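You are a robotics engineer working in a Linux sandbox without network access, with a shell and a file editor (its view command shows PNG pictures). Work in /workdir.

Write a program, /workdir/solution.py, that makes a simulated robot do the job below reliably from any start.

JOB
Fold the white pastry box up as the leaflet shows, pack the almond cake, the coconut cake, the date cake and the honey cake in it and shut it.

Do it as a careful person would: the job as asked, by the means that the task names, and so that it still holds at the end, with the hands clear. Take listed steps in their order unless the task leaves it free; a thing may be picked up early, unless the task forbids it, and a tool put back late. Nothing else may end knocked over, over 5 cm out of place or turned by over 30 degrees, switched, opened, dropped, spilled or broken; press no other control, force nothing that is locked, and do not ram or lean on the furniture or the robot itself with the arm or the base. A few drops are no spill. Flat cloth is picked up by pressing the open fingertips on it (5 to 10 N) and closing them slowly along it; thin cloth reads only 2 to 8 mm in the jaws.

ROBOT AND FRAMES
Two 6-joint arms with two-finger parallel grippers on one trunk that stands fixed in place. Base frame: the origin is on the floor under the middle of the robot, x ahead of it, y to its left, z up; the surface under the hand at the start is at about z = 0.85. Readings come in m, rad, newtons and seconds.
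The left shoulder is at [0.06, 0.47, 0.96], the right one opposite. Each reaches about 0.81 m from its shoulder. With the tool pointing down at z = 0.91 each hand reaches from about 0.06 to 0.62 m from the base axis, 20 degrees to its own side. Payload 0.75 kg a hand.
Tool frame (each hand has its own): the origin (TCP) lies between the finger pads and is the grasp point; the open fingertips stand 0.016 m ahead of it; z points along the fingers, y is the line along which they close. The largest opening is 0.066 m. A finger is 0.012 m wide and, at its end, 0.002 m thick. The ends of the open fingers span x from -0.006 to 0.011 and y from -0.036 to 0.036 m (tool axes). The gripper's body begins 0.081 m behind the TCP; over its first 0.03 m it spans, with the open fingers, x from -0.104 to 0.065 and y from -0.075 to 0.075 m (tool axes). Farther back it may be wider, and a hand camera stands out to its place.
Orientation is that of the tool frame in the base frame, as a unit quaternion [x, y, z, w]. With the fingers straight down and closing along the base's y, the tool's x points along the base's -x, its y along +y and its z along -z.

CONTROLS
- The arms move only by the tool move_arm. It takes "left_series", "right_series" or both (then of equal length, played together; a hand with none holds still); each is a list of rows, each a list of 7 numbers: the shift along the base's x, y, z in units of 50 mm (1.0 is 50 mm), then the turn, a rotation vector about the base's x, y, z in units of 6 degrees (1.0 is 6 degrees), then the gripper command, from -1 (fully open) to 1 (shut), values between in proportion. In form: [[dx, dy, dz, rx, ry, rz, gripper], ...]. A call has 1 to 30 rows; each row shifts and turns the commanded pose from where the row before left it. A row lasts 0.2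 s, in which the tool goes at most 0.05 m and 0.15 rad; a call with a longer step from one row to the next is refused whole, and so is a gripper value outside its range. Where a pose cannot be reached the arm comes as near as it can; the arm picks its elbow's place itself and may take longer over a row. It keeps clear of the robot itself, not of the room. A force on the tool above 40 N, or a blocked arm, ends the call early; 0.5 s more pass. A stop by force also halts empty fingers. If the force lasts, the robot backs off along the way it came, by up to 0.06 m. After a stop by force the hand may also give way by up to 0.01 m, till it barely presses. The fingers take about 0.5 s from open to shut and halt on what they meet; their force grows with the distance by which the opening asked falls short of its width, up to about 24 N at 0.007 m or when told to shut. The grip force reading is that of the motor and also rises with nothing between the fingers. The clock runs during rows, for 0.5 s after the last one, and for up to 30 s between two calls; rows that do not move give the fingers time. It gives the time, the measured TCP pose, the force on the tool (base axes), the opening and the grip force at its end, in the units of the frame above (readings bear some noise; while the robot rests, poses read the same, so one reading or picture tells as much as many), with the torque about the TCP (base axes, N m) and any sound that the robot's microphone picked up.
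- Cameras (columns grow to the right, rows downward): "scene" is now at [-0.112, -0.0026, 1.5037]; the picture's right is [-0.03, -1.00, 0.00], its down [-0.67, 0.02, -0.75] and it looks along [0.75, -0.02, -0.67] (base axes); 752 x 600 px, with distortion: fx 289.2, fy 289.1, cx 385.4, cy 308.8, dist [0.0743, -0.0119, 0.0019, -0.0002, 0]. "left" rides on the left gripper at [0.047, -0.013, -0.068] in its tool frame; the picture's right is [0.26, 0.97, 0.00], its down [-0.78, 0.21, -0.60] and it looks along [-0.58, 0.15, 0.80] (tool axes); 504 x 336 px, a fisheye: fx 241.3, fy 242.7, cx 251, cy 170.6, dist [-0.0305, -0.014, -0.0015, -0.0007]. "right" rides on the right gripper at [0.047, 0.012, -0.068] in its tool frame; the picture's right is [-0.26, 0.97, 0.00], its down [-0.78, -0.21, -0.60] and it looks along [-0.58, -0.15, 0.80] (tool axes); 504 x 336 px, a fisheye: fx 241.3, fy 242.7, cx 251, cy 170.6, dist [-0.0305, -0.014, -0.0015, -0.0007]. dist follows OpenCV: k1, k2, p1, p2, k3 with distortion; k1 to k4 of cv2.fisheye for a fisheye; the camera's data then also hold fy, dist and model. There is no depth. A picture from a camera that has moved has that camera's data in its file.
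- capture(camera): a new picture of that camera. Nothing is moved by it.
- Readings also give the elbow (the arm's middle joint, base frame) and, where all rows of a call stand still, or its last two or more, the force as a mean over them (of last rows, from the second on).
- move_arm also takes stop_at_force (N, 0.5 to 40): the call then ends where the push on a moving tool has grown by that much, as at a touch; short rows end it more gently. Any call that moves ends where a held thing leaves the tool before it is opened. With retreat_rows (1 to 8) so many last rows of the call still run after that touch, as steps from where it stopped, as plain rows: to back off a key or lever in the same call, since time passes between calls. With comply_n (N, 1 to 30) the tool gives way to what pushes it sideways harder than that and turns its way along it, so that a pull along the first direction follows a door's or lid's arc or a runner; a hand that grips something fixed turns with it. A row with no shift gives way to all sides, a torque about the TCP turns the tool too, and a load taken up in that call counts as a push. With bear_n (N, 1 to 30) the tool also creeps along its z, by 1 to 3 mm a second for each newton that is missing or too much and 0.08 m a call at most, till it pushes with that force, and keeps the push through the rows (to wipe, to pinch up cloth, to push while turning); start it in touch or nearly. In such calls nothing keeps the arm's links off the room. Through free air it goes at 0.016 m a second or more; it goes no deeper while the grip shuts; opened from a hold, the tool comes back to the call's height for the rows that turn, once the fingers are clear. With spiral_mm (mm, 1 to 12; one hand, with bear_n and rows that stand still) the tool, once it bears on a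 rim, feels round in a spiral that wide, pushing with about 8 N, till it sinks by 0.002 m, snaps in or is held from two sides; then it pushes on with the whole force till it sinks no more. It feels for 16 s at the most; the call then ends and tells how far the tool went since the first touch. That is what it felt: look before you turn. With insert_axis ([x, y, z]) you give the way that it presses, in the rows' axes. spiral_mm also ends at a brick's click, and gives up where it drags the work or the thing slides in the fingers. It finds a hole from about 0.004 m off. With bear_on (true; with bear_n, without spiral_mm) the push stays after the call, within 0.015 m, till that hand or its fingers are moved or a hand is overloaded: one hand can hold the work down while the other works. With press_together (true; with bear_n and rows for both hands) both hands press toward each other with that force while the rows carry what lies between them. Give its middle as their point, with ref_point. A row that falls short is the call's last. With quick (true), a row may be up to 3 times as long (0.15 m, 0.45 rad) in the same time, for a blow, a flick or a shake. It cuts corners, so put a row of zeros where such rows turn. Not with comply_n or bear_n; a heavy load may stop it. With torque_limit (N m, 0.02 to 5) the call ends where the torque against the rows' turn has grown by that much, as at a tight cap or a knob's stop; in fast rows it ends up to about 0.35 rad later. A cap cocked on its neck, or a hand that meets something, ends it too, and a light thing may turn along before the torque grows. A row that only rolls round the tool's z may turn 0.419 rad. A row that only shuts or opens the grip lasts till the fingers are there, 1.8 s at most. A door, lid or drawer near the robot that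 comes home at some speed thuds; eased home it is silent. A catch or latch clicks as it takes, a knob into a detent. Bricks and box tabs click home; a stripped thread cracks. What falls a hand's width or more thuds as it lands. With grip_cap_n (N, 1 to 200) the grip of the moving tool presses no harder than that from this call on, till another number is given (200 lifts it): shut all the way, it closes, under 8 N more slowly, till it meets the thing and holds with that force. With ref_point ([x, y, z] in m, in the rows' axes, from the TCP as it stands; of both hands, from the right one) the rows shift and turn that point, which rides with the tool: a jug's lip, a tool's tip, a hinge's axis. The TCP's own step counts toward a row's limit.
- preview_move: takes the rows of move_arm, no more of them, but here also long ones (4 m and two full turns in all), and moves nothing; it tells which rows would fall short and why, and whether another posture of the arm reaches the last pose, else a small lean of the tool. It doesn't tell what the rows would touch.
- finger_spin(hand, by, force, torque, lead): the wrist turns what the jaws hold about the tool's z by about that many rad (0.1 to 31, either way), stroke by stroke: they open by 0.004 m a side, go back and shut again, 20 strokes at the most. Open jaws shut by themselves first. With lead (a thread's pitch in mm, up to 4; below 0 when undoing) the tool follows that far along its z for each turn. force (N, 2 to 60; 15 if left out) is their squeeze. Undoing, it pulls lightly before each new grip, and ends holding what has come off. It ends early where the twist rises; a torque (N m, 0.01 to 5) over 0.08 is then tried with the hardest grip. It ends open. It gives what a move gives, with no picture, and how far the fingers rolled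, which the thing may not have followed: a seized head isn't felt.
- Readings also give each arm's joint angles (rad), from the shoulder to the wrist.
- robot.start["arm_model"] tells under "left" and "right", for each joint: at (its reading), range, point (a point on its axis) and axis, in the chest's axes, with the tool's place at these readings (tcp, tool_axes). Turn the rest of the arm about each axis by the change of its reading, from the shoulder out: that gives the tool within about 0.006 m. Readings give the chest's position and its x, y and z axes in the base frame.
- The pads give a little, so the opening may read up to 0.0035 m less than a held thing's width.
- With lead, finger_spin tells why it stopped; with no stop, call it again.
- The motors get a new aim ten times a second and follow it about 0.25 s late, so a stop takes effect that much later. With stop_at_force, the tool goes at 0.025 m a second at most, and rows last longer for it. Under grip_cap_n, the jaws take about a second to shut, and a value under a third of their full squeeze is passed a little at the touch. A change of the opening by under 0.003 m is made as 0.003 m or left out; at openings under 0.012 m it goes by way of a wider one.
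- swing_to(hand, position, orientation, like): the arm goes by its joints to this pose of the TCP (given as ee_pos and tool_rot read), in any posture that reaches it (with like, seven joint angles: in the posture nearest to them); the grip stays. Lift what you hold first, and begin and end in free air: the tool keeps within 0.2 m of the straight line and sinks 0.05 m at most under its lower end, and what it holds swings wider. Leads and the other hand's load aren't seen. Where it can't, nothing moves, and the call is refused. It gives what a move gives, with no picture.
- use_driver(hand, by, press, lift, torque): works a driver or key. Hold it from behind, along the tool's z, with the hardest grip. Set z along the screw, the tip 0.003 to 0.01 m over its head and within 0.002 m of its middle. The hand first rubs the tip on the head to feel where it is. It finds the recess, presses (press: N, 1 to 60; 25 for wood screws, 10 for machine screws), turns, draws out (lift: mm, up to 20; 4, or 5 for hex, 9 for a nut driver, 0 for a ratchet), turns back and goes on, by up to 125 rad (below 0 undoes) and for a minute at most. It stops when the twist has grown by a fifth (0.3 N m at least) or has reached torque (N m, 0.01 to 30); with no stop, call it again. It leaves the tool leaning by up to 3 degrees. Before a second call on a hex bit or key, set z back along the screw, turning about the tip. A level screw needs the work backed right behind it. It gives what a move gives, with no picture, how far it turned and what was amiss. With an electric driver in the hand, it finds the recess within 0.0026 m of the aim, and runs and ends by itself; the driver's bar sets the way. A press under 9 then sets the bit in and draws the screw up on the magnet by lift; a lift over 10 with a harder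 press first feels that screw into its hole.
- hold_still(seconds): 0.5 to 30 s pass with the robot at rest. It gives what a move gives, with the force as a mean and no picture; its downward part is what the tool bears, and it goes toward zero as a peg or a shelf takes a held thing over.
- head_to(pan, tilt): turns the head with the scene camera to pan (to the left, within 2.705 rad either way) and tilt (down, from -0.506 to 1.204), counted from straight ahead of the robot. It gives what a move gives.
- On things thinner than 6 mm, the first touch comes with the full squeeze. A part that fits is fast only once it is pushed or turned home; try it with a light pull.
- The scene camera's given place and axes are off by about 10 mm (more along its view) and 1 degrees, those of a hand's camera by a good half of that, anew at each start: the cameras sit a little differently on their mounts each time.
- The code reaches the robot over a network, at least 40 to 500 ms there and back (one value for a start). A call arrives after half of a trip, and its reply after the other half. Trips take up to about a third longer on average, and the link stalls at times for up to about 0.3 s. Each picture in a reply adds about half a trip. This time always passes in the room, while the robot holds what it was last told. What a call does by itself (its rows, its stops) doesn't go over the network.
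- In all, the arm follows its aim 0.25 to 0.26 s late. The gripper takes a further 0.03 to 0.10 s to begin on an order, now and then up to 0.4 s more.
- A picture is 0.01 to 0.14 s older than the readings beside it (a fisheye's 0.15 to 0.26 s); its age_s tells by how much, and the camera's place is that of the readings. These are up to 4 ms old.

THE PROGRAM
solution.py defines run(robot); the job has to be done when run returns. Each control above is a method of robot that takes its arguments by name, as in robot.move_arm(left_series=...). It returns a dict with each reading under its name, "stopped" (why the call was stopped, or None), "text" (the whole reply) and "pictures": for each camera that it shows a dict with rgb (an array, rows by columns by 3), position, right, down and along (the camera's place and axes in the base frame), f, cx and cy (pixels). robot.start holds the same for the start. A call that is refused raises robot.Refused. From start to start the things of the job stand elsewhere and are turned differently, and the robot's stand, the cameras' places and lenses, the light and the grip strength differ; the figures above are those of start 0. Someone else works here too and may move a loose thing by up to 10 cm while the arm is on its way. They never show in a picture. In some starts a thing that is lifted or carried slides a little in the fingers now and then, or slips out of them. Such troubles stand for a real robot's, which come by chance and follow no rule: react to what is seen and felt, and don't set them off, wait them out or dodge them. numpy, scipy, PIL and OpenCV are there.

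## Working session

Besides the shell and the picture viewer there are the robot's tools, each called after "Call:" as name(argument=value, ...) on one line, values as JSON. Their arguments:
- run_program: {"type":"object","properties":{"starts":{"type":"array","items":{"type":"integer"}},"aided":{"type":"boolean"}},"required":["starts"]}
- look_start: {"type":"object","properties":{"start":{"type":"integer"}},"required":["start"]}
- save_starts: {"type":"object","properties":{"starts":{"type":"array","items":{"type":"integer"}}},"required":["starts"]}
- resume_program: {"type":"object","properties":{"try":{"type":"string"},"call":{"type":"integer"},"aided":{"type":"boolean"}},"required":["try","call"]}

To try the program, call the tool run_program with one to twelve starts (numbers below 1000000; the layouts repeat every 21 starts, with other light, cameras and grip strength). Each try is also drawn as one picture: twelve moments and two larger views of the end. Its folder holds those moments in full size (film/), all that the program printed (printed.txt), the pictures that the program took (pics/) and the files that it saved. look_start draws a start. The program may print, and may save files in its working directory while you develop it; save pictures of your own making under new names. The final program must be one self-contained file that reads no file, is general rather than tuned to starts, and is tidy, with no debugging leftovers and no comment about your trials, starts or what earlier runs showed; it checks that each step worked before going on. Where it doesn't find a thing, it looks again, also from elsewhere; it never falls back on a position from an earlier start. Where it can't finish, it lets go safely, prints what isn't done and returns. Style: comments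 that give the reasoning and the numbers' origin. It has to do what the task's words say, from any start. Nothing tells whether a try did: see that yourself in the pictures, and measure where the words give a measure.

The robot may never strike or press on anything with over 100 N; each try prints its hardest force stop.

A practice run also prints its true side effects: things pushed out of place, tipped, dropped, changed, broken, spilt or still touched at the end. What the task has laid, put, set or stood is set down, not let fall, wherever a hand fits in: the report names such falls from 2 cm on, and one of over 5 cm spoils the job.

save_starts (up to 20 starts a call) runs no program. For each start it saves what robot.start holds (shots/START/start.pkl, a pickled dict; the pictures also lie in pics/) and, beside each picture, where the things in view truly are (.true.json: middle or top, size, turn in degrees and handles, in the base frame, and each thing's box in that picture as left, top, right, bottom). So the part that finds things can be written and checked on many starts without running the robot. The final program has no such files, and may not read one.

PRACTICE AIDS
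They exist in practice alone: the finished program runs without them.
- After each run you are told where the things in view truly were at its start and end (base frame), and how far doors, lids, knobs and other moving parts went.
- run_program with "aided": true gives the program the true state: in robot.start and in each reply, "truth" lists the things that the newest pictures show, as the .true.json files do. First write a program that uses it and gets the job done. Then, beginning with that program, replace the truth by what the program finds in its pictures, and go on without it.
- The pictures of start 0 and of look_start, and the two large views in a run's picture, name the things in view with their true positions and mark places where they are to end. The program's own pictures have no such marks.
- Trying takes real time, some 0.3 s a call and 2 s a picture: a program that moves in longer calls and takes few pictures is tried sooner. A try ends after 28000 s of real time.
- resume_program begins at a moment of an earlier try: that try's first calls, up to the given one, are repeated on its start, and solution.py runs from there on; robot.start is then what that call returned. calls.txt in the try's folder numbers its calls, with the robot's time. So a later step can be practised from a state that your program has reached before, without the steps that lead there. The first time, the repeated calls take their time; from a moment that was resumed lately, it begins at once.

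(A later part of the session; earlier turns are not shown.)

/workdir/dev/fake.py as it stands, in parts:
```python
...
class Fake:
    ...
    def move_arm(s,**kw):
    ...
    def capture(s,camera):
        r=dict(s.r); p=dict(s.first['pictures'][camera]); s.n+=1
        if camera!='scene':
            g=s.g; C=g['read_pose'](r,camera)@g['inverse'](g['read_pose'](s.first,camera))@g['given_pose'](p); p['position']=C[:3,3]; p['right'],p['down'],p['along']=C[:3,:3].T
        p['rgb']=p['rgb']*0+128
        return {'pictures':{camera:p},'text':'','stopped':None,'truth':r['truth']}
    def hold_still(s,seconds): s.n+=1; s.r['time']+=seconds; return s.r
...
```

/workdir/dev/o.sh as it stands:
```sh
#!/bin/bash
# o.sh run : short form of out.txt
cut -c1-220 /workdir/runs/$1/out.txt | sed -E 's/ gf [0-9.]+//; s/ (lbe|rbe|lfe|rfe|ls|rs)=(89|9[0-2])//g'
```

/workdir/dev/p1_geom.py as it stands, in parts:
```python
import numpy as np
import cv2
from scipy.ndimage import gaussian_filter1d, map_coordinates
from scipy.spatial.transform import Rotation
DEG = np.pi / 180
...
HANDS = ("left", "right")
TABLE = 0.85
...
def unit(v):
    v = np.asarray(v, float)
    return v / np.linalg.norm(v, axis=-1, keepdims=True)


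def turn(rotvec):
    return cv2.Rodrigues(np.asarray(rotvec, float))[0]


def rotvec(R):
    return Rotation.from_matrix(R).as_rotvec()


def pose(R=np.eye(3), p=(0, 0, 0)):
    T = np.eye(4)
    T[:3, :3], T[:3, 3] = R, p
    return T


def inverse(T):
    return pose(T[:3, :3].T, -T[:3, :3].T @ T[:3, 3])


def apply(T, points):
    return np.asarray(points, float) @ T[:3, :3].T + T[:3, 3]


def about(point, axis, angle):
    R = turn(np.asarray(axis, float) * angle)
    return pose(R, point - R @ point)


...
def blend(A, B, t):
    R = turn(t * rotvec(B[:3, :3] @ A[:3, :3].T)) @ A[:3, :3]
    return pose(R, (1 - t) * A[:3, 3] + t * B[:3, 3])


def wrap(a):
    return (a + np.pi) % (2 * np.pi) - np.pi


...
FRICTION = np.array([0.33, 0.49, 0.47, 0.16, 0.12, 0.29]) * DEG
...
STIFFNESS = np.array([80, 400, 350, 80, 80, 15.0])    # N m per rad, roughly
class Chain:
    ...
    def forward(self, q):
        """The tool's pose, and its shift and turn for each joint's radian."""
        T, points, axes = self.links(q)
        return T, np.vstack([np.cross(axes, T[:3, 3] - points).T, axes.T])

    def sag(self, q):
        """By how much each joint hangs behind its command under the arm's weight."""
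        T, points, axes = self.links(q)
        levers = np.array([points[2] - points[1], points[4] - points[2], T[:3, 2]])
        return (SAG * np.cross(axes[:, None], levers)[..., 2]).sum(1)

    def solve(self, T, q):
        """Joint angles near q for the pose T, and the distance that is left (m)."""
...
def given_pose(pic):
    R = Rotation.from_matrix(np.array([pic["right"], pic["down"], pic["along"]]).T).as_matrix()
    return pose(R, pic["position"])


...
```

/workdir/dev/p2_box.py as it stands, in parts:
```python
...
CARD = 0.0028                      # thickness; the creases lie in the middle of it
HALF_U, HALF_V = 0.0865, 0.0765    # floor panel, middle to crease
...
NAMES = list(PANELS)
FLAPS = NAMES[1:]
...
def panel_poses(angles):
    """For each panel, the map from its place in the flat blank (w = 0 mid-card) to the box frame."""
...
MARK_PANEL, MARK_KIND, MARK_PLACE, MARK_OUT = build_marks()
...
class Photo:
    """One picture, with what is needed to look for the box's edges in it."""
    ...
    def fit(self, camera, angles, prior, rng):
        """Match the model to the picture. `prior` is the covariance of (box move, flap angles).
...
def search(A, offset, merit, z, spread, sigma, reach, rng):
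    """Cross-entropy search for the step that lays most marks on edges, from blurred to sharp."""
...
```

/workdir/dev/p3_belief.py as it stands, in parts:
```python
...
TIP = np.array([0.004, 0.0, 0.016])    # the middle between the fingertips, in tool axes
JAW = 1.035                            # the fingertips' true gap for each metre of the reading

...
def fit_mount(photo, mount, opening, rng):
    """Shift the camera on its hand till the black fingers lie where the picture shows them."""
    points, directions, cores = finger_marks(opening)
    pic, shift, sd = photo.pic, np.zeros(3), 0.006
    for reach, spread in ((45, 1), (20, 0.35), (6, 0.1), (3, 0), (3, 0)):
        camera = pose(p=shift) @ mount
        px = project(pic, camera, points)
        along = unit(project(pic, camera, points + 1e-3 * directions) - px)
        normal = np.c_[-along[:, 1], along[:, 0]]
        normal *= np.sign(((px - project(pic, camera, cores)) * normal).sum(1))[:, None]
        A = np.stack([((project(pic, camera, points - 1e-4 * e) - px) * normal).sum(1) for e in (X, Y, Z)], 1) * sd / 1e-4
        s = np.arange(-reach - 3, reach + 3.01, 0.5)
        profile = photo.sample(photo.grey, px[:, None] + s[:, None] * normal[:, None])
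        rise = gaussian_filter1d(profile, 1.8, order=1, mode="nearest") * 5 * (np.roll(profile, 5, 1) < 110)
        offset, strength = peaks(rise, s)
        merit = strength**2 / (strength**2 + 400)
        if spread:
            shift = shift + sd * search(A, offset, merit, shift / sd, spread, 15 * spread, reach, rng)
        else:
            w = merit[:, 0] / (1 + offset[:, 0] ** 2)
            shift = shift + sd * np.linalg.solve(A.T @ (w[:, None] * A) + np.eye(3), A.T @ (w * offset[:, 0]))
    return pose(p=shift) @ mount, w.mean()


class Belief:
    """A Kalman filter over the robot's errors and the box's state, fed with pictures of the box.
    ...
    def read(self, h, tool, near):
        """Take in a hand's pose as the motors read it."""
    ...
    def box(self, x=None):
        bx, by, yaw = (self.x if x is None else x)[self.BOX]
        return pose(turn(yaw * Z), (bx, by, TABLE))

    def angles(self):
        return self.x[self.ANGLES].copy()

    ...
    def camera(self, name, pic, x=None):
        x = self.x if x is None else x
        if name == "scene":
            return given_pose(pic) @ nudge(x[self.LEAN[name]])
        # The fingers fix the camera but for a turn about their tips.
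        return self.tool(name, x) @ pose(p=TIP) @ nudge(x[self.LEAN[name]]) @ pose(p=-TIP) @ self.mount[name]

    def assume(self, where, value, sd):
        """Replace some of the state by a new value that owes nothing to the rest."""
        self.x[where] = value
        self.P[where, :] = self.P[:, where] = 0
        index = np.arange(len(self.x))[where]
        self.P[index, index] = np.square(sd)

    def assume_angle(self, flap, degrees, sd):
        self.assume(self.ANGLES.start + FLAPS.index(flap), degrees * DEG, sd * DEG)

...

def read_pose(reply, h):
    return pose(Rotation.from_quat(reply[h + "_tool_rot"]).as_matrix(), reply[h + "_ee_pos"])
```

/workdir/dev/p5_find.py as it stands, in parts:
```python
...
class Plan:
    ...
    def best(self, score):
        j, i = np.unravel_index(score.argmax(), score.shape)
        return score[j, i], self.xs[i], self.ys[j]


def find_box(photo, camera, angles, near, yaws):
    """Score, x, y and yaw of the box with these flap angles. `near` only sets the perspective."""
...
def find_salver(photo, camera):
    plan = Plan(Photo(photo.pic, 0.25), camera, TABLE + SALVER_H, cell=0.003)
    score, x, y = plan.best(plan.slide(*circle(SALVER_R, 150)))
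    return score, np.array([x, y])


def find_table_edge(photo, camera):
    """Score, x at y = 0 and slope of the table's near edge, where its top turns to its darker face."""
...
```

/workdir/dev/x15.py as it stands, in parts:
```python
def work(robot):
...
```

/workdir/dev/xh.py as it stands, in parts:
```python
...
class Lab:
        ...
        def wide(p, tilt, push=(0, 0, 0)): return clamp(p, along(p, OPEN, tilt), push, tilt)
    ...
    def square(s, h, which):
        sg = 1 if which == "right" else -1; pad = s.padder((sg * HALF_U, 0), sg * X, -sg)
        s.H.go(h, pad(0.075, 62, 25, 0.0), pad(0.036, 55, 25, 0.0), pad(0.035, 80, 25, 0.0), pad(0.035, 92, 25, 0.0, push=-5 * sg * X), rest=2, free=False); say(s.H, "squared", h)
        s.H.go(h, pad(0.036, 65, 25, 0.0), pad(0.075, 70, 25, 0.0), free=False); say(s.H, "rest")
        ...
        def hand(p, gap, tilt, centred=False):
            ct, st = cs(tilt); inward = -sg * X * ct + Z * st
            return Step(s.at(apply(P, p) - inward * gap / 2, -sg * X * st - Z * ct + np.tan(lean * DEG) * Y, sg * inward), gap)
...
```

```bash
cd /workdir; mkdir -p dev/old; cp dev/p[1-4]_*.py dev/dbg.py dev/fake.py dev/old/; mv dev/x*.py dev/t[0-9].py dev/fr*.py dev/rect*.py dev/old/
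cat > dev/p4_motion.py <<'E'


# ---------------------------------------------------------------- moving the hands

OPEN = 0.066 * JAW
REACH = 0.58    # shoulder to wrist. The arm is straight at 0.606; near that it cannot feel force.


class Trouble(Exception):
    """A step cannot be done or did not work."""


def hand_at(tip, z, y):
    """The tool pose with the fingertips' middle at `tip`, fingers along z, closing along about y."""
    z = unit(z)
    x = unit(np.cross(y, z))
    R = np.array([x, np.cross(z, x), z]).T
    return pose(R, np.asarray(tip, float) - R @ TIP)


def difference(A, B):
    """The shift and turn that lead from pose B to pose A."""
    return np.r_[A[:3, 3] - B[:3, 3], rotvec(A[:3, :3] @ B[:3, :3].T)]


class Step:
    """A true pose of the tool, the jaws' opening, and the force to press with there."""

    def __init__(self, T, gap=None, push=(0, 0, 0)):
        self.T, self.gap, self.push = T, gap, np.array(push, float)


class Arm:
    """Turns true poses into rows, with a lead that makes up for sag and friction."""

    def __init__(self, h, belief):
        self.h, self.belief, self.chain = h, belief, belief.chain[h]
        self.gap, self.way, self.bias = OPEN, np.zeros(6), np.zeros(3)
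        self.rebase(0.002)
        q = belief.q[h]
        self.sent = self.chain.forward(q + self.chain.sag(q))[0]

    def rebase(self, doubt):
        """After a stop the robot commands about the pose that it measures."""
        self.sent = self.chain.forward(self.belief.q[self.h])[0]
        self.doubt, self.last = doubt, None

    def leaned(self, T):
        """The pose, leant about the line between the fingertips as far as the arm's reach asks."""
        rest, points, _ = self.chain.zero
        wrist = apply(inverse(rest), points[4])
        if np.linalg.norm(apply(T, wrist) - points[1]) <= REACH + 1e-4:
            return T
        for angle in np.arange(1, 50) * DEG:
            for side in (1, -1):
                # It rolls on the fingertips' corner, which lies 4.8 mm from their middle.
                L = T @ about(TIP - side * 0.0048 * X, Y, side * angle)
                if np.linalg.norm(apply(L, wrist) - points[1]) <= REACH:
                    return L
        raise Trouble(f"the {self.h} hand does not reach {np.round(T[:3, 3], 2)}")

    def line(self, goals, stride, swing):
        """Steps on straight lines through the goals, one for each row."""
        steps, last = [], self.last or Step(self.belief.tool(self.h), self.gap)
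        for goal in goals:
            goal = goal if isinstance(goal, Step) else Step(goal)
            goal = Step(self.leaned(goal.T), last.gap if goal.gap is None else goal.gap, goal.push)
            d = difference(goal.T, last.T)
            n = max(1, int(np.ceil(max(np.linalg.norm(d[:3]) / stride, np.linalg.norm(d[3:]) / swing) - 1e-6)))
            steps += [Step(blend(last.T, goal.T, t), goal.gap, last.push + t * (goal.push - last.push))
                      for t in np.arange(1, n + 1) / n]
            last = goal
        return steps

    def joints(self, steps):
        """True joint angles along the steps, followed on from the present posture."""
        q, out = self.belief.q[self.h] + self.belief.error(self.h), []
        for step in steps:
            q, left = self.chain.solve(step.T, q)
            if left > 0.002:
                raise Trouble(f"the {self.h} hand does not reach {np.round(step.T[:3, 3], 2)}")
            out.append(q)
        return out

    def rows(self, steps, joints):
        """The rows for the steps, and the step that each row belongs to."""
        rows, owners, error = [], [], self.belief.error(self.h)
        reached = self.belief.q[self.h] if self.last is None else self.wanted
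        for k, (step, q) in enumerate(zip(steps, joints)):
            q = q - error
            q = q + self.chain.forward(q)[1][:3].T @ step.push / STIFFNESS
            self.way = np.clip(self.way + (q - reached) / (0.1 * DEG), -1, 1)
            reached = q
            goal = pose(p=self.bias) @ self.chain.forward(q + self.chain.sag(q) + FRICTION * self.way)[0]
            d = difference(goal, self.sent)
            n = int(max(np.linalg.norm(d[:3]) / 0.049, np.linalg.norm(d[3:]) / 0.147)) + 1
            rows += [np.r_[d[:3] / 0.05 / n, d[3:] / (6 * DEG) / n, max(-1, 1 - 2 * step.gap / OPEN)].tolist()] * n
            owners += [k] * n
            self.sent = goal
        self.last, self.wanted, self.gap = steps[-1], reached, steps[-1].gap
        return rows, owners

    def learn(self):
        """In free air, what the hand misses by beyond its scatter of 1 mm is an error in `sent`."""
        miss = difference(self.chain.forward(self.belief.q[self.h])[0], self.chain.forward(self.wanted)[0])
        variance = self.doubt**2 + 0.0004**2
        gain = variance / (variance + 0.001**2)
        self.sent = pose(turn(gain * miss[3:]) @ self.sent[:3, :3], self.sent[:3, 3] + gain * miss[:3])
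        self.doubt = np.sqrt((1 - gain) * variance)


class Hands:
    """Moves the hands to true poses (as the belief has them) and takes the pictures."""

    def __init__(self, robot):
        self.robot = robot
        self.belief = Belief(robot.start)
        self.note(robot.start)
        self.settled, self.clicks, self.holding = True, 0, {}
        self.arm = {h: Arm(h, self.belief) for h in HANDS}

    def note(self, reply):
        self.reply = reply
        for h in HANDS:
            self.belief.read(h, read_pose(reply, h), np.array(reply[h + "_joint angles"])[[0, 1, 3, 4, 5, 6]])
        return reply

    def tool(self, h):
        return self.belief.tool(h)

    def tip(self, h):
        return apply(self.tool(h), TIP)

    def aim(self, h):
        return self.tool(h) if self.arm[h].last is None else self.arm[h].last.T

    def stray(self, h):
        """How far the fingertips are from where they were last aimed."""
        return self.tip(h) - apply(self.aim(h), TIP)

    def force(self, h):
        return np.array(self.reply.get(h + "_mean force", self.reply[h + "_ft_force"]))

    def opening(self, h):
        return self.reply[h + "_opening"] * JAW

    def trim(self, h, axes=(1, 1, 0)):
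        """Under load the hand strays from its aim: lead the next rows by most of that."""
        self.arm[h].bias = self.arm[h].bias - 0.8 * np.array(axes) * self.stray(h)

    def untrim(self, h):
        self.arm[h].bias = np.zeros(3)

    def photo(self, name):
        if not self.settled:    # a picture is up to 0.26 s old, and the arm follows 0.25 s late
            self.note(self.robot.hold_still(seconds=0.5))
            self.settled = True
        pic = self.robot.capture(camera=name)["pictures"][name]
        if name in HANDS:    # the hand may have crept since its last reading
            self.belief.read(name, given_pose(pic) @ inverse(self.belief.given_mount[name]), self.belief.q[name])
        return Photo(pic)

    def move(self, goals, stride=0.038, swing=0.12, rest=0, free=False, **options):
        """Go through the goals ({hand: poses or steps}); `free` says that the hands end in free air.
        Gives the reason of a stop, or None."""
        for h in goals:
            self.holding.pop(h, None)
        steps = {h: self.arm[h].line(goals[h], stride, swing) for h in goals}
        for _ in range(3):
            for h, hold in self.holding.items():
                if self.arm[h].last is None or not np.allclose(self.arm[h].last.push, hold.push):
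                    steps[h] = self.arm[h].line([hold], stride, swing)
            stopped, steps = self.play(steps, rest, options)
            holders = [h for h in self.holding if stopped and h + " hand" in stopped]
            for h in holders:
                self.holding[h].push *= 0.8
            # Card that bends away between the jaws is taken for a dropped thing. That, and a
            # holding hand's overload, are no reason to leave the working hand halfway.
            if not (holders or stopped and "left the tool" in stopped and "grip_cap_n" not in options):
                break
        self.settled = rest >= 2 and not stopped
        for h in goals:
            if free and not stopped:
                self.arm[h].learn()
        return stopped

    def play(self, steps, rest, options):
        """Send the steps. Gives the reason of a stop and the steps that it left undone."""
        joints = {h: self.arm[h].joints(steps[h]) for h in steps}
        series, owners = {}, {}
        for h in steps:
            series[h], owners[h] = self.arm[h].rows(steps[h], joints[h])
        n = max(map(len, series.values())) + rest
        for h in series:
            series[h] += [[0.0] * 6 + series[h][-1][6:]] * (n - len(series[h]))
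        for i in range(0, n, 30):
            reply = self.note(self.robot.move_arm(**{h + "_series": series[h][i:i + 30] for h in series}, **options))
            self.clicks += str(reply.get("heard")).count("click")
            if reply["stopped"]:
                row = re.search(r"row (\d+)", reply["stopped"])
                row = i + int(row[1]) - 1 if row else i
                for h in HANDS:
                    self.arm[h].rebase(0.01)
                return reply["stopped"], {h: steps[h][owners[h][min(row, len(owners[h]) - 1)]:] for h in steps}
        return None, {}

    def go(self, h, *goals, **options):
        return self.move({h: goals}, **options)
E
python3 - <<'E'
s=open('/workdir/dev/p1_geom.py').read()
s=s.replace("import numpy as np\nimport cv2\n","import re\n\nimport cv2\nimport numpy as np\n")
open('/workdir/dev/p1_geom.py','w').write(s)
s=open('/workdir/dev/p3_belief.py').read()
a=s.index("    def assume_angle"); b=s.index("def read_pose")
s=s[:a]+'''    def assume_angles(self, angles):
        """`angles` gives degrees and their doubt for some flaps."""
        for flap, (degrees, sd) in angles.items():
            self.assume(self.ANGLES.start + FLAPS.index(flap), degrees * DEG, sd * DEG)

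    def doubt(self, shift, yaw, bend):
        """Work on the box may have shifted it (m), turned it and bent its raised flaps (degrees)."""
        self.P[self.BOX, self.BOX] += np.diag([shift, shift, yaw * DEG]) ** 2
        self.P[self.ANGLES, self.ANGLES] += np.diag(bend * DEG * (np.abs(self.angles()) > 3 * DEG)) ** 2

    def see(self, name, photo, guesses=({},)):
        """Take in one picture under the guess about the flaps that fits it best.
        Gives the share of the marks in sight that met an edge; under SEEN nothing is changed."""
        before, fits = (self.x, self.P), []
        doubtful = [k for k, panel in enumerate(NAMES) if any(panel in guess for guess in guesses)]
        for guess in guesses:
            self.x, self.P = before[0].copy(), before[1].copy()
            self.assume_angles(guess)
            index, match = self.update(name, photo)
            # A mark with no edge under it speaks against a guess.
            fits.append(((match - 0.3).sum(), match.mean(), self.x, self.P))
            own = match[np.isin(MARK_PANEL[index], doubtful)]
            if len(own) > 15 and own.mean() > 0.6:
                break
        _, share, *after = max(fits, key=lambda fit: fit[0])
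        self.x, self.P = after if share >= SEEN else before
        return share

    def update(self, name, photo):
        """Fit the model to the picture and filter the result in. Gives the marks and their matches."""
        def relative(x):
            return inverse(self.box(x)) @ self.camera(name, photo.pic, x)

        def change(x):
            D = seen_from @ inverse(relative(x))
            return np.r_[D[:3, 3], rotvec(D[:3, :3]), x[self.ANGLES] - self.x[self.ANGLES]]

        seen_from = relative(self.x)
        H = np.zeros((6 + len(FLAPS), len(self.x)))
        H[6:, self.ANGLES] = np.eye(len(FLAPS))
        parts = [self.LEAN[name], self.BOX] + ([] if name == "scene" else [self.ZERO[name], self.WANDER[name]])
        for i in np.r_[tuple(parts)]:
            H[:, i] = change(self.x + 1e-5 * np.eye(len(self.x))[i]) / 1e-5
        S = H @ self.P @ H.T + np.diag(np.r_[[0.0004] * 3, [0.003] * 3, np.zeros(len(FLAPS))] ** 2)
        found = photo.fit(seen_from, self.angles(), S, self.rng)
        if found is None:
            return np.zeros(1, int), np.zeros(1)
        y, information, index, match = found
        K = self.P @ H.T @ np.linalg.inv(S)
        target = y
        for _ in range(3):
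            x = self.x + K @ target
            target = y + H @ (x - self.x) - change(x)
        P = self.P - K @ (S - np.linalg.inv(np.linalg.inv(S) + information)) @ K.T
        self.x, self.P = x, (P + P.T) / 2
        return index, match


'''+s[b:]
s=s.replace("JAW = 1.035 ","SEEN = 0.4                             # a right fit lays 0.5 to 0.9 of the marks on edges\nJAW = 1.035 ")
open('/workdir/dev/p3_belief.py','w').write(s)
E
for r in 039 040 041 042; do echo == $r; dev/o.sh ${r}_start63 | cut -c1-170 | head -12; done
```

```text
== 039
[92 t=217] carried tip -16.6,-74.1,77.9 off -1.9,-0.0,-2.1 F -1,0,-3 op 35.0 box 273,104,-89 fw=89 iw=90 wt=89 
[94 t=222] see right  match 0.89 est 273.0,104.1,-88.9  box 273,104,-89 
[96 t=226] hold 28 tip -28.3,190.1,2.3 off -2.3,0.1,-1.2 F 2,4,17 op 0.0 box 273,104,-89 
[98 t=229] down tip 108.5,186.3,2.3 off 1.2,-3.7,-2.8 F -3,2,11 op 40.5 box 273,104,-89 
[99 t=231] edge tip 99.0,185.6,2.5 off -1.3,-4.4,-2.6 F 17,-4,0 op 43.0 box 273,104,-89 
[100 t=234] 70 tip 65.5,182.4,34.8 off -11.0,-7.6,-0.8 F -8,7,-1 op 37.3 box 274,104,-88 
[103 t=239] down tip 109.0,189.1,2.2 off 1.7,-0.9,-2.9 F -2,2,9 op 40.1 box 274,104,-88 
[104 t=241] edge tip 98.1,187.0,3.8 off -2.2,-3.0,-1.3 F 25,-8,-1 op 43.3 box 274,104,-88 rlw=2 
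[105 t=244] 70 tip 65.9,182.1,32.1 off -10.6,-7.9,-3.4 F -10,8,-2 op 37.9 box 275,103,-88 rlw=4 
== 040
[92 t=215] carried tip -85.8,-17.2,22.9 off 0.5,1.3,-3.1 F 3,3,6 op 2.3 box 282,110,-90 fw=89 wt=91 
[93 t=218] hold 15 tip 24.1,160.9,1.8 off -0.9,-4.1,-2.2 F -7,6,10 op 0.0 box 282,110,-90 fw=89 wt=91 
[95 t=222] swung tip -86.2,26.4,102.6 off 0.3,-2.9,-2.7 F -3,-5,-4 op 2.3 box 306,110,-90 tilt 39 bw=5 fw=89 lid=34 wt=91 
[97 t=226] propped box 283,110,-90 fw=89 lid=8 wt=91 
[99 t=229] see left  match 0.75 est 283.0,109.8,-90.2  box 283,110,-90 lid=8 wt=91 
[100 t=232] under tip -85.7,192.5,23.9 off 0.7,-2.5,2.0 F -3,-6,1 op 59.7 box 280,107,-91 lid=9 wt=91 
[101 t=234] hold 28 tip 21.8,173.1,1.8 off 1.8,-1.9,-2.2 F -6,5,14 op 0.0 box 279,105,-92 tilt 3 bw=-2 lid=6 wt=91 
[102 t=236] 75 tip -64.8,189.3,40.0 off 10.0,-5.7,0.7 F -3,-6,0 op 43.0 box 279,105,-92 tilt 3 bw=-2 lid=6 wt=91 
[103 t=238] 132 tip -47.8,188.7,26.8 off 7.5,-6.3,-4.2 F -3,-6,1 op 28.6 box 279,105,-92 tilt 3 bw=-2 lid=6 wt=90 
[104 t=240] over tip -39.7,186.4,11.2 off 5.2,-8.6,-9.0 F -1,0,5 op 28.3 box 279,105,-92 tilt 3 bw=-2 lid=6 wt=90 
[105 t=241] over 16 tip -39.9,186.6,10.8 off 4.3,-8.4,-7.1 F -3,-2,10 op 27.9 box 279,105,-92 tilt 3 bw=-2 lid=6 wt=90 
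[106 t=243] over 20 tip -40.0,186.5,10.5 off 4.2,-8.5,-7.4 F -4,-4,13 op 27.3 box 279,105,-92 tilt 3 bw=-2 lid=6 wt=90 
== 041
[92 t=215] carried tip -85.7,-17.9,23.2 off 0.5,0.6,-2.8 F 3,2,6 op 2.3 box 282,110,-90 fw=89 wt=91 
[93 t=218] hold 16 tip 24.3,187.2,2.0 off -0.7,-2.8,-2.0 F -8,6,9 op 0.0 box 282,110,-90 fw=89 wt=91 
[95 t=222] swung tip -85.9,63.9,127.5 off 0.6,-2.0,-1.4 F -4,-7,-3 op 2.3 box 334,111,-90 tilt 58 bw=6 fw=89 lid=52 wt=91 
[97 t=226] propped box 283,110,-90 fw=89 lid=15 wt=91 
[99 t=230] see left  match 0.75 est 283.0,109.9,-90.1  box 283,110,-90 lid=15 wt=91 
[100 t=232] under tip -82.1,202.5,32.0 off 1.1,-4.5,2.8 F -1,-7,1 op 63.9 box 283,109,-90 lid=16 wt=91 
[101 t=234] hold 28 tip 20.6,187.8,3.5 off 0.6,-2.2,-0.5 F -9,8,14 op 0.0 box 281,105,-90 tilt 10 bw=-2 llw=14 lid=12 rlw=2 
[102 t=237] 75 tip -76.8,204.2,27.7 off -3.2,-2.8,-11.1 F -5,-2,-6 op 44.3 box 281,105,-90 tilt 10 bw=-2 llw=46 lid=12 rlw=2 
[103 t=239] 132 tip -69.6,212.0,20.6 off -14.3,5.0,-9.7 F -11,-7,-0 op 30.8 box 282,106,-91 tilt 10 bw=-2 llw=57 lid=12 rlw=2 
[104 t=240] over tip -64.4,212.8,7.7 off -19.7,5.8,-12.2 F -10,-1,6 op 28.6 box 282,106,-91 tilt 10 bw=-2 llw=48 lid=12 rlw=2 
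[105 t=242] over 16 tip -64.4,212.9,7.5 off -20.5,5.9,-10.0 F -12,-0,13 op 28.3 box 282,106,-91 tilt 10 bw=-2 llw=48 lid=12 rlw=2 
[106 t=244] over 20 tip -64.4,212.9,7.5 off -20.5,5.9,-10.0 F -12,-4,15 op 28.3 box 282,106,-91 tilt 10 bw=-2 llw=48 lid=12 rlw=2 
== 042
[92 t=215] carried tip -86.0,-17.1,23.4 off 0.2,1.4,-2.6 F 3,2,6 op 2.3 box 282,110,-90 fw=89 wt=91 
[93 t=218] hold 15 tip 24.9,187.7,1.9 off -0.1,-2.3,-2.1 F -6,6,9 op 0.0 box 283,110,-90 fw=89 wt=91 
[95 t=222] swung tip -86.1,63.9,127.6 off 0.4,-1.9,-1.3 F -4,-7,-3 op 2.3 box 334,111,-90 tilt 57 bw=6 fw=89 lid=51 wt=91 
[97 t=226] propped box 284,110,-90 fw=89 lid=15 wt=91 
[99 t=230] see left  match 0.76 est 284.0,109.9,-90.1  box 284,110,-90 lid=15 wt=91 
[100 t=232] under tip -81.1,202.6,31.3 off 2.1,-4.4,2.1 F -1,-7,0 op 63.9 box 283,109,-90 lid=16 wt=91 
[101 t=234] hold 34 tip 13.8,188.1,2.6 off 1.8,-1.9,-1.4 F -7,7,15 op 0.0 box 281,105,-90 tilt 10 bw=-2 llw=18 lid=12 rlw=2 wt=91 
[102 t=237] 75 tip -68.7,203.0,33.6 off 3.1,-4.0,-3.2 F -6,-5,-1 op 44.0 box 281,104,-90 tilt 10 bw=-2 llw=67 lid=12 rlw=2 wt=90 
[103 t=239] 132 tip -59.6,208.3,28.9 off -5.6,1.3,-2.9 F -4,-2,4 op 28.3 box 281,104,-90 tilt 10 bw=-2 llw=107 lid=12 rlw=2 wt=90 
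[104 t=241] over tip -51.6,210.3,15.3 off -6.9,3.3,-4.5 F -5,1,9 op 27.3 box 281,104,-90 tilt 10 bw=-2 llw=157 lid=12 rlw=2 wt=90 
[105 t=242] over 17 tip -50.4,210.0,12.0 off -6.7,3.0,-4.5 F -4,-2,12 op 26.6 box 281,104,-90 tilt 10 bw=-2 llw=172 lid=12 rlw=2 wt=90 
[106 t=244] rest box 281,104,-90 tilt 10 bw=-2 llw=92 lid=12 rlw=2 wt=90 
```

```bash
cd /workdir; cat > dev/p6_bench.py <<'E'


# ---------------------------------------------------------------- looking, holding and placing

L, R = HANDS
OTHER = {L: R, R: L}
SIDE = {L: -1, R: 1}    # the sign of u on each hand's side of the box
SQUARE = -90 * DEG      # the box's yaw with its lid away from the robot


def tilted(u, v):
    """The direction of fingers that point down, and by so many degrees toward +u and +v."""
    return unit([np.tan(u * DEG), np.tan(v * DEG), -1])


def ramp(x, xs, ys):
    return float(np.interp(x, xs, ys))


def cos_sin(degrees):
    return np.cos(degrees * DEG), np.sin(degrees * DEG)


def up(T, height):
    return pose(p=height * Z) @ T


def lying(x, y, yaw=SQUARE):
    return pose(turn(yaw * Z), (x, y, TABLE))


class Bench:
    """The two hands at the table: where things are, and how they are held and shifted."""

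    def __init__(self, robot):
        self.hands = Hands(robot)
        self.belief = self.hands.belief

    def at(self, tip, z, y=-X):
        """A hand's pose from box axes. Closing along -u, its camera looks toward the lid."""
        return self.belief.box() @ hand_at(tip, z, y)

    def along(self, vector):
        return self.belief.box()[:3, :3] @ np.array(vector, float)

    def shifted(self, T, vector):
        return pose(p=self.along(vector)) @ T

    def degrees(self, flap):
        return self.belief.angle(flap) / DEG

    def panels(self, **degrees):
        angles = self.belief.angles()
        for flap, value in degrees.items():
            angles[FLAPS.index(flap)] = value * DEG
        return panel_poses(angles)

    def risen(self, h, height):
        """The hand's pose straight above where it is, with the fingertips at least this high."""
        T = self.hands.aim(h)
        return up(T, max(0.0, TABLE + height - apply(T, TIP)[2]))

    def aside(self, h, gap=0.0):
        """The way to a place beside the box, out of the other hand's way."""
        return [self.risen(h, 0.075), Step(self.at((SIDE[h] * 0.15, -0.03, 0.09), tilted(-SIDE[h] * 22, 0)), gap)]

    # -------- looking

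    def find(self, spread, photo=None):
        """Search the head camera's picture for the box, within so many degrees of its last yaw."""
        belief, photo = self.belief, photo or self.hands.photo("scene")
        x, y, yaw = belief.x[belief.BOX]
        yaws = yaw + np.arange(-spread, spread, 4) * DEG
        _, *found = find_box(photo, belief.camera("scene", photo.pic), belief.angles(), np.array([x, y]), yaws)
        # The head camera's own error goes into what it finds, so the doubt is left wide.
        belief.assume(belief.BOX, found, [0.02, 0.02, 4 * DEG])
        return belief.see("scene", photo) >= SEEN

    def look(self, h, *guesses):
        """Measure the box from where the hand is. Someone may have moved it: then search for it."""
        belief, photo = self.belief, self.hands.photo(h)
        guesses = guesses or ({},)
        if h not in belief.mount:
            belief.mount[h] = fit_mount(photo, belief.given_mount[h], self.hands.opening(h), belief.rng)
        for attempt in range(3):
            if belief.see(h, photo, guesses) >= SEEN:
                return
            if attempt == 0:
                belief.doubt(0.012, 5, 4)
            elif attempt == 1:
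                belief.assume_angles(guesses[0])
                self.find(50)
        raise Trouble("the box is not to be seen where it should be")

    def survey(self):
        """Find the blank, the table's edge and the salver, and choose the place to work at."""
        hands, belief = self.hands, self.belief
        photo = Photo(hands.robot.start["pictures"]["scene"])
        belief.x[belief.BOX] = 0.4, 0.1, 0.0
        for y in (0.25, 0.33):
            if self.find(180, photo):
                break
            # The hands hide it: draw them apart and toward the robot.
            hands.move({h: [lying(0, 0) @ hand_at((SIDE[h] * y, 0.22, 0.17), -Z, -X)] for h in HANDS}, rest=2, free=True)
            photo = hands.photo("scene")
        else:
            raise Trouble("the flat box is not to be seen")
        x, y, _ = belief.x[belief.BOX]
        over = lying(x - 0.04, y)
        hands.move({L: [over @ hand_at((-0.01, 0, 0.11), -Z, -X)],
                    R: [over @ hand_at((max(0.22, y), -0.03, 0.12), tilted(-25, 0), -X)]}, rest=2, free=True)
        for h in HANDS:
            self.look(h)
        camera = belief.camera("scene", photo.pic)
        _, edge, slope = find_table_edge(photo, camera)
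        _, self.salver = find_salver(photo, camera)
        self.salver_home = self.see_salver()
        # Both hands reach well between y = 0.03 and 0.1; the leaflet stands 0.5 m left of the salver.
        self.y = np.clip(self.salver[1] + 0.27, 0.03, 0.1)
        self.edge = edge + slope * self.y

    # -------- the salver

    def over_salver(self, height, back=0.0):
        return lying(*self.salver) @ hand_at((0, -back, height), tilted(-12, 8), -X)

    def see_salver(self):
        """Measure the salver with the right hand's camera, or else search with the head's."""
        hands = self.hands
        for attempt in range(3):
            hands.go(R, self.risen(R, 0.06), Step(self.over_salver(0.075, 0.03), 0.0), rest=2, free=True)
            for name in (R, "scene"):
                photo = hands.photo(name)
                score, place = find_salver(photo, self.belief.camera(name, photo.pic))
                if score > 0.3:    # a whole rim scores 0.5 to 0.9, other things 0.2
                    near, self.salver = np.linalg.norm(place - self.salver) < 0.05, place
                    if name == R and near:
                        return place
                    break
        raise Trouble("the salver is not to be seen")

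    def slide_salver(self, goal):
        """Slide the salver with one fingertip on its bare middle."""
        hands = self.hands
        for _ in range(4):
            way = goal - self.salver
            if np.linalg.norm(way) < 0.015:
                return
            T = self.over_salver(0.004)
            end = pose(p=np.r_[way + 0.015 * unit(way), 0]) @ T    # the soft arm trails by 15 mm
            hands.go(R, up(T, 0.035), up(T, 0.008), Step(T, push=-11 * Z), Step(T, push=-11 * Z))
            hands.go(R, Step(end, push=-11 * Z), stride=0.018, rest=1)
            here = pose(p=hands.stray(R) * (1, 1, 0)) @ end
            hands.go(R, Step(here, push=-6 * Z), here, up(here, 0.04))
            self.salver = apply(here, TIP)[:2]
            self.see_salver()
        raise Trouble("the salver does not slide")

    def make_room(self):
        """Slide the salver the least way that clears the flat blank and the hand at the right wing."""
        def room(places):
            wing = np.array([self.lid_x() + 0.207, self.y - 0.21])
            return np.minimum(self.y - 0.243 - places[..., 1], np.linalg.norm(places - wing, axis=-1) - 0.11)

        if room(self.salver) < 0:
            places = np.mgrid[self.edge + 0.13:0.56:0.005, -0.35:0:0.005].reshape(2, -1).T
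            places = places[room(places) > 0.018]
            self.slide_salver(places[np.linalg.norm(places - self.salver, axis=1).argmin()])

    def lid_x(self):
        """With the box's floor here, the lid is within reach and the floor's middle on the table."""
        return max(0.28, self.edge + 0.045)

    # -------- holding and shifting the box

    def hold(self, h, tip, z, force, y=-X, brace=(0, 0, 0), meanwhile=None):
        """Pin the box to the table with shut fingers, till that hand is given another goal."""
        hands, T = self.hands, self.at(tip, z, y)
        way = [Step(up(T, 0.062), 0.0), up(T, 0.014), up(T, 0.002), Step(T, push=-force / 2 * Z), Step(T, push=-force * Z)]
        hands.move({h: way, **({OTHER[h]: meanwhile} if meanwhile else {})})
        # The joints' friction takes a part of the lead: make up for what the reading lacks.
        force += np.clip(1.3 * (force - hands.force(h)[2]), -5, 12)
        hands.holding[h] = Step(T, 0.0, self.along(brace) - force * Z)

    def drag_blank(self, x, y):
        """Bring the flat blank here, square, under pressing fingertips: two hands turn it."""
        hands, belief = self.hands, self.belief
        for _ in range(10):
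            *now, yaw = belief.x[belief.BOX]
            spin = wrap(SQUARE - yaw)
            goal = np.array([x, y])
            while min(np.linalg.norm(apply(lying(*goal, a), MARK_PLACE)[:, :2] - self.salver, axis=1).min()
                      for a in yaw + np.linspace(0, spin, 12)) < SALVER_R + 0.008:
                goal[1] += 0.005    # keep off the salver in all of the turn that is still to come
            way = goal - now
            if np.linalg.norm(way) < 0.018 and abs(spin) < 6 * DEG:
                return
            # The blank follows by about two thirds, as the soft arms trail and the pads creep.
            way = 1.45 * way * min(1, 0.12 / np.linalg.norm(way))
            both = abs(spin) >= 6 * DEG and now[1] < 0.175
            spin = np.clip(1.4 * spin + 4 * DEG * np.sign(spin), -50 * DEG, 50 * DEG) * both
            spots = {h: SIDE[h] * 0.105 for h in HANDS} if both else {L: -0.02}

            def press(h, t, height, force=0):
                spot = apply(lying(*(now + t * way), SQUARE + (t - 0.5) * spin), (spots[h], 0, CARD + height))
                return Step(lying(*spot[:2]) @ hand_at((0, 0, CARD + height), tilted(-SIDE[h] * 18, 8), -X), 0.0, -force * Z)

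            goals = {h: [press(h, 0, 0.03)] for h in spots}
            if not both:
                goals[R] = [self.risen(R, 0.07), lying(0.33, min(now[1] + way[1], now[1], 0.15) - 0.24)
                            @ hand_at((0, 0, 0.09), tilted(-22, 0), -X)]
            hands.move(goals, free=True)
            hands.move({h: [press(h, 0, 0.007), press(h, 0, 0, 10), press(h, 0, 0, 10),
                            *[press(h, t, 0, 10) for t in np.linspace(1 / 8, 1, 8)], press(h, 1, 0, 10),
                            press(h, 0.85, 0, 2), press(h, 0.85, 0.03), press(h, 0.7, 0.085)] for h in spots}, rest=2)
            belief.x[belief.BOX] += np.r_[way, spin] / 1.45
            belief.doubt(0.004 + 0.12 * np.linalg.norm(way), 2 + 0.15 * abs(spin) / DEG, 0)
            self.look(L)
        raise Trouble("the flat box does not slide to the place for work")

    def wall_grip(self, lean=8):
        return self.at((-HALF_U, -0.015, 0.026), tilted(0, lean))

    def take_wall(self, lean=8):
        """Pinch the left side wall with the left hand."""
        hands = self.hands
        for _ in range(3):
            hands.move({L: [self.risen(L, 0.075), Step(up(self.wall_grip(lean), 0.055), 0.035)], R: self.aside(R)},
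                       rest=2, free=True)
            self.look(L)
            hands.go(L, self.wall_grip(lean), Step(self.wall_grip(lean), 0.0), rest=2)
            if 0.001 < hands.opening(L) < 0.005:
                return
            hands.go(L, Step(hands.aim(L), 0.035), hands.aim(L))
            self.belief.doubt(0.01, 4, 3)
        raise Trouble("the box's side is not to be gripped")

    def carry_wall(self, x, y, lean=8):
        """With the wall in the left hand, slide the box here."""
        start = self.wall_grip(lean)
        self.belief.x[self.belief.BOX] = x, y, SQUARE
        self.hands.go(L, up(start, 0.003), up(self.wall_grip(lean), 0.003), self.wall_grip(lean), stride=0.03)
        self.belief.doubt(0.004, 2, 2)

    def place(self, x, y, within=0.012):
        """Bring the box with its sides up here, square."""
        for _ in range(4):
            *now, yaw = self.belief.x[self.belief.BOX]
            if np.linalg.norm(np.subtract(now, (x, y))) < within and abs(wrap(yaw - SQUARE)) < 5 * DEG:
                return
            self.take_wall()
            self.carry_wall(x, y)
            self.hands.go(L, Step(self.wall_grip(), 0.035), self.wall_grip(), up(self.wall_grip(), 0.06), rest=2)
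            self.look(L)
        raise Trouble("the box does not come to the place for work")

    def pad(self, crease, outward, sign, lean=0):
        """Poses for one finger's pad against a flap that hinges at `crease` and lies toward `outward`.

        The pad is `radius` from the crease, on the outside of the flap at `angle`; the fingers point
        `tilt` toward the box and `lean` along the crease. `sign` picks the finger."""
        crease = np.array([*crease, CARD / 2])

        def pad(radius, angle, tilt, gap=0.04, lift=0.0, out=0.0, over=0.0, down=0.0):
            """`out` and `over` push along the flap and across it, `down` on the table (N)."""
            (ca, sa), (ct, st), (cl, sl) = cos_sin(angle), cos_sin(tilt), cos_sin(lean)
            radial, across, low = outward * ca + Z * sa, Z * ca - outward * sa, outward * ct - Z * st
            tip = crease + radius * radial - ramp(angle, (0, 60), (0.001, 0.002)) * across + (lift + 0.0048 * abs(sl)) * Z
            z = (-outward * st - Z * ct) * cl + np.cross(Z, outward) * sl
            return Step(self.at(tip - low * gap / 2, z, sign * low), gap, self.along(out * radial + over * across - down * Z))
        return pad

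    def flick(self, pad, radius, force, tilt, top):
        """The steps that lift a flat flap: no finger gets under card that lies on the table, but a
        pad pressed against its cut edge takes it up by friction."""
        steps = [pad(radius + 0.008, 0, tilt, lift=0.006), pad(radius + 0.007, 0, tilt, down=6),
                 pad(radius + 0.007, 0, tilt, down=9), pad(radius + 0.002, 0, tilt, out=-4, down=8),
                 pad(radius, 0, tilt, out=-0.7 * force, down=7), pad(radius, 0, tilt, out=-force, down=5),
                 pad(radius, 0, tilt, out=-force)]
        return steps + [pad(radius - ramp(a, (15, 70), (0, 0.012)), a, ramp(a, (0, 30, 100), (tilt, 12, 35)),
                            out=-ramp(a, (30, 70), (force, 0)), over=ramp(a, (0, 14), (0, 0.25 * force)))
                        for a in (5, 12, 20, 30, 40, 50, 60, 70) if a <= top]
E
python3 - <<'E'
s=open('/workdir/dev/p3_belief.py').read()
s=s.replace("    return pose(p=shift) @ mount, w.mean()","    return pose(p=shift) @ mount")
open('/workdir/dev/p3_belief.py','w').write(s)
E
```

```text
(no output)
```

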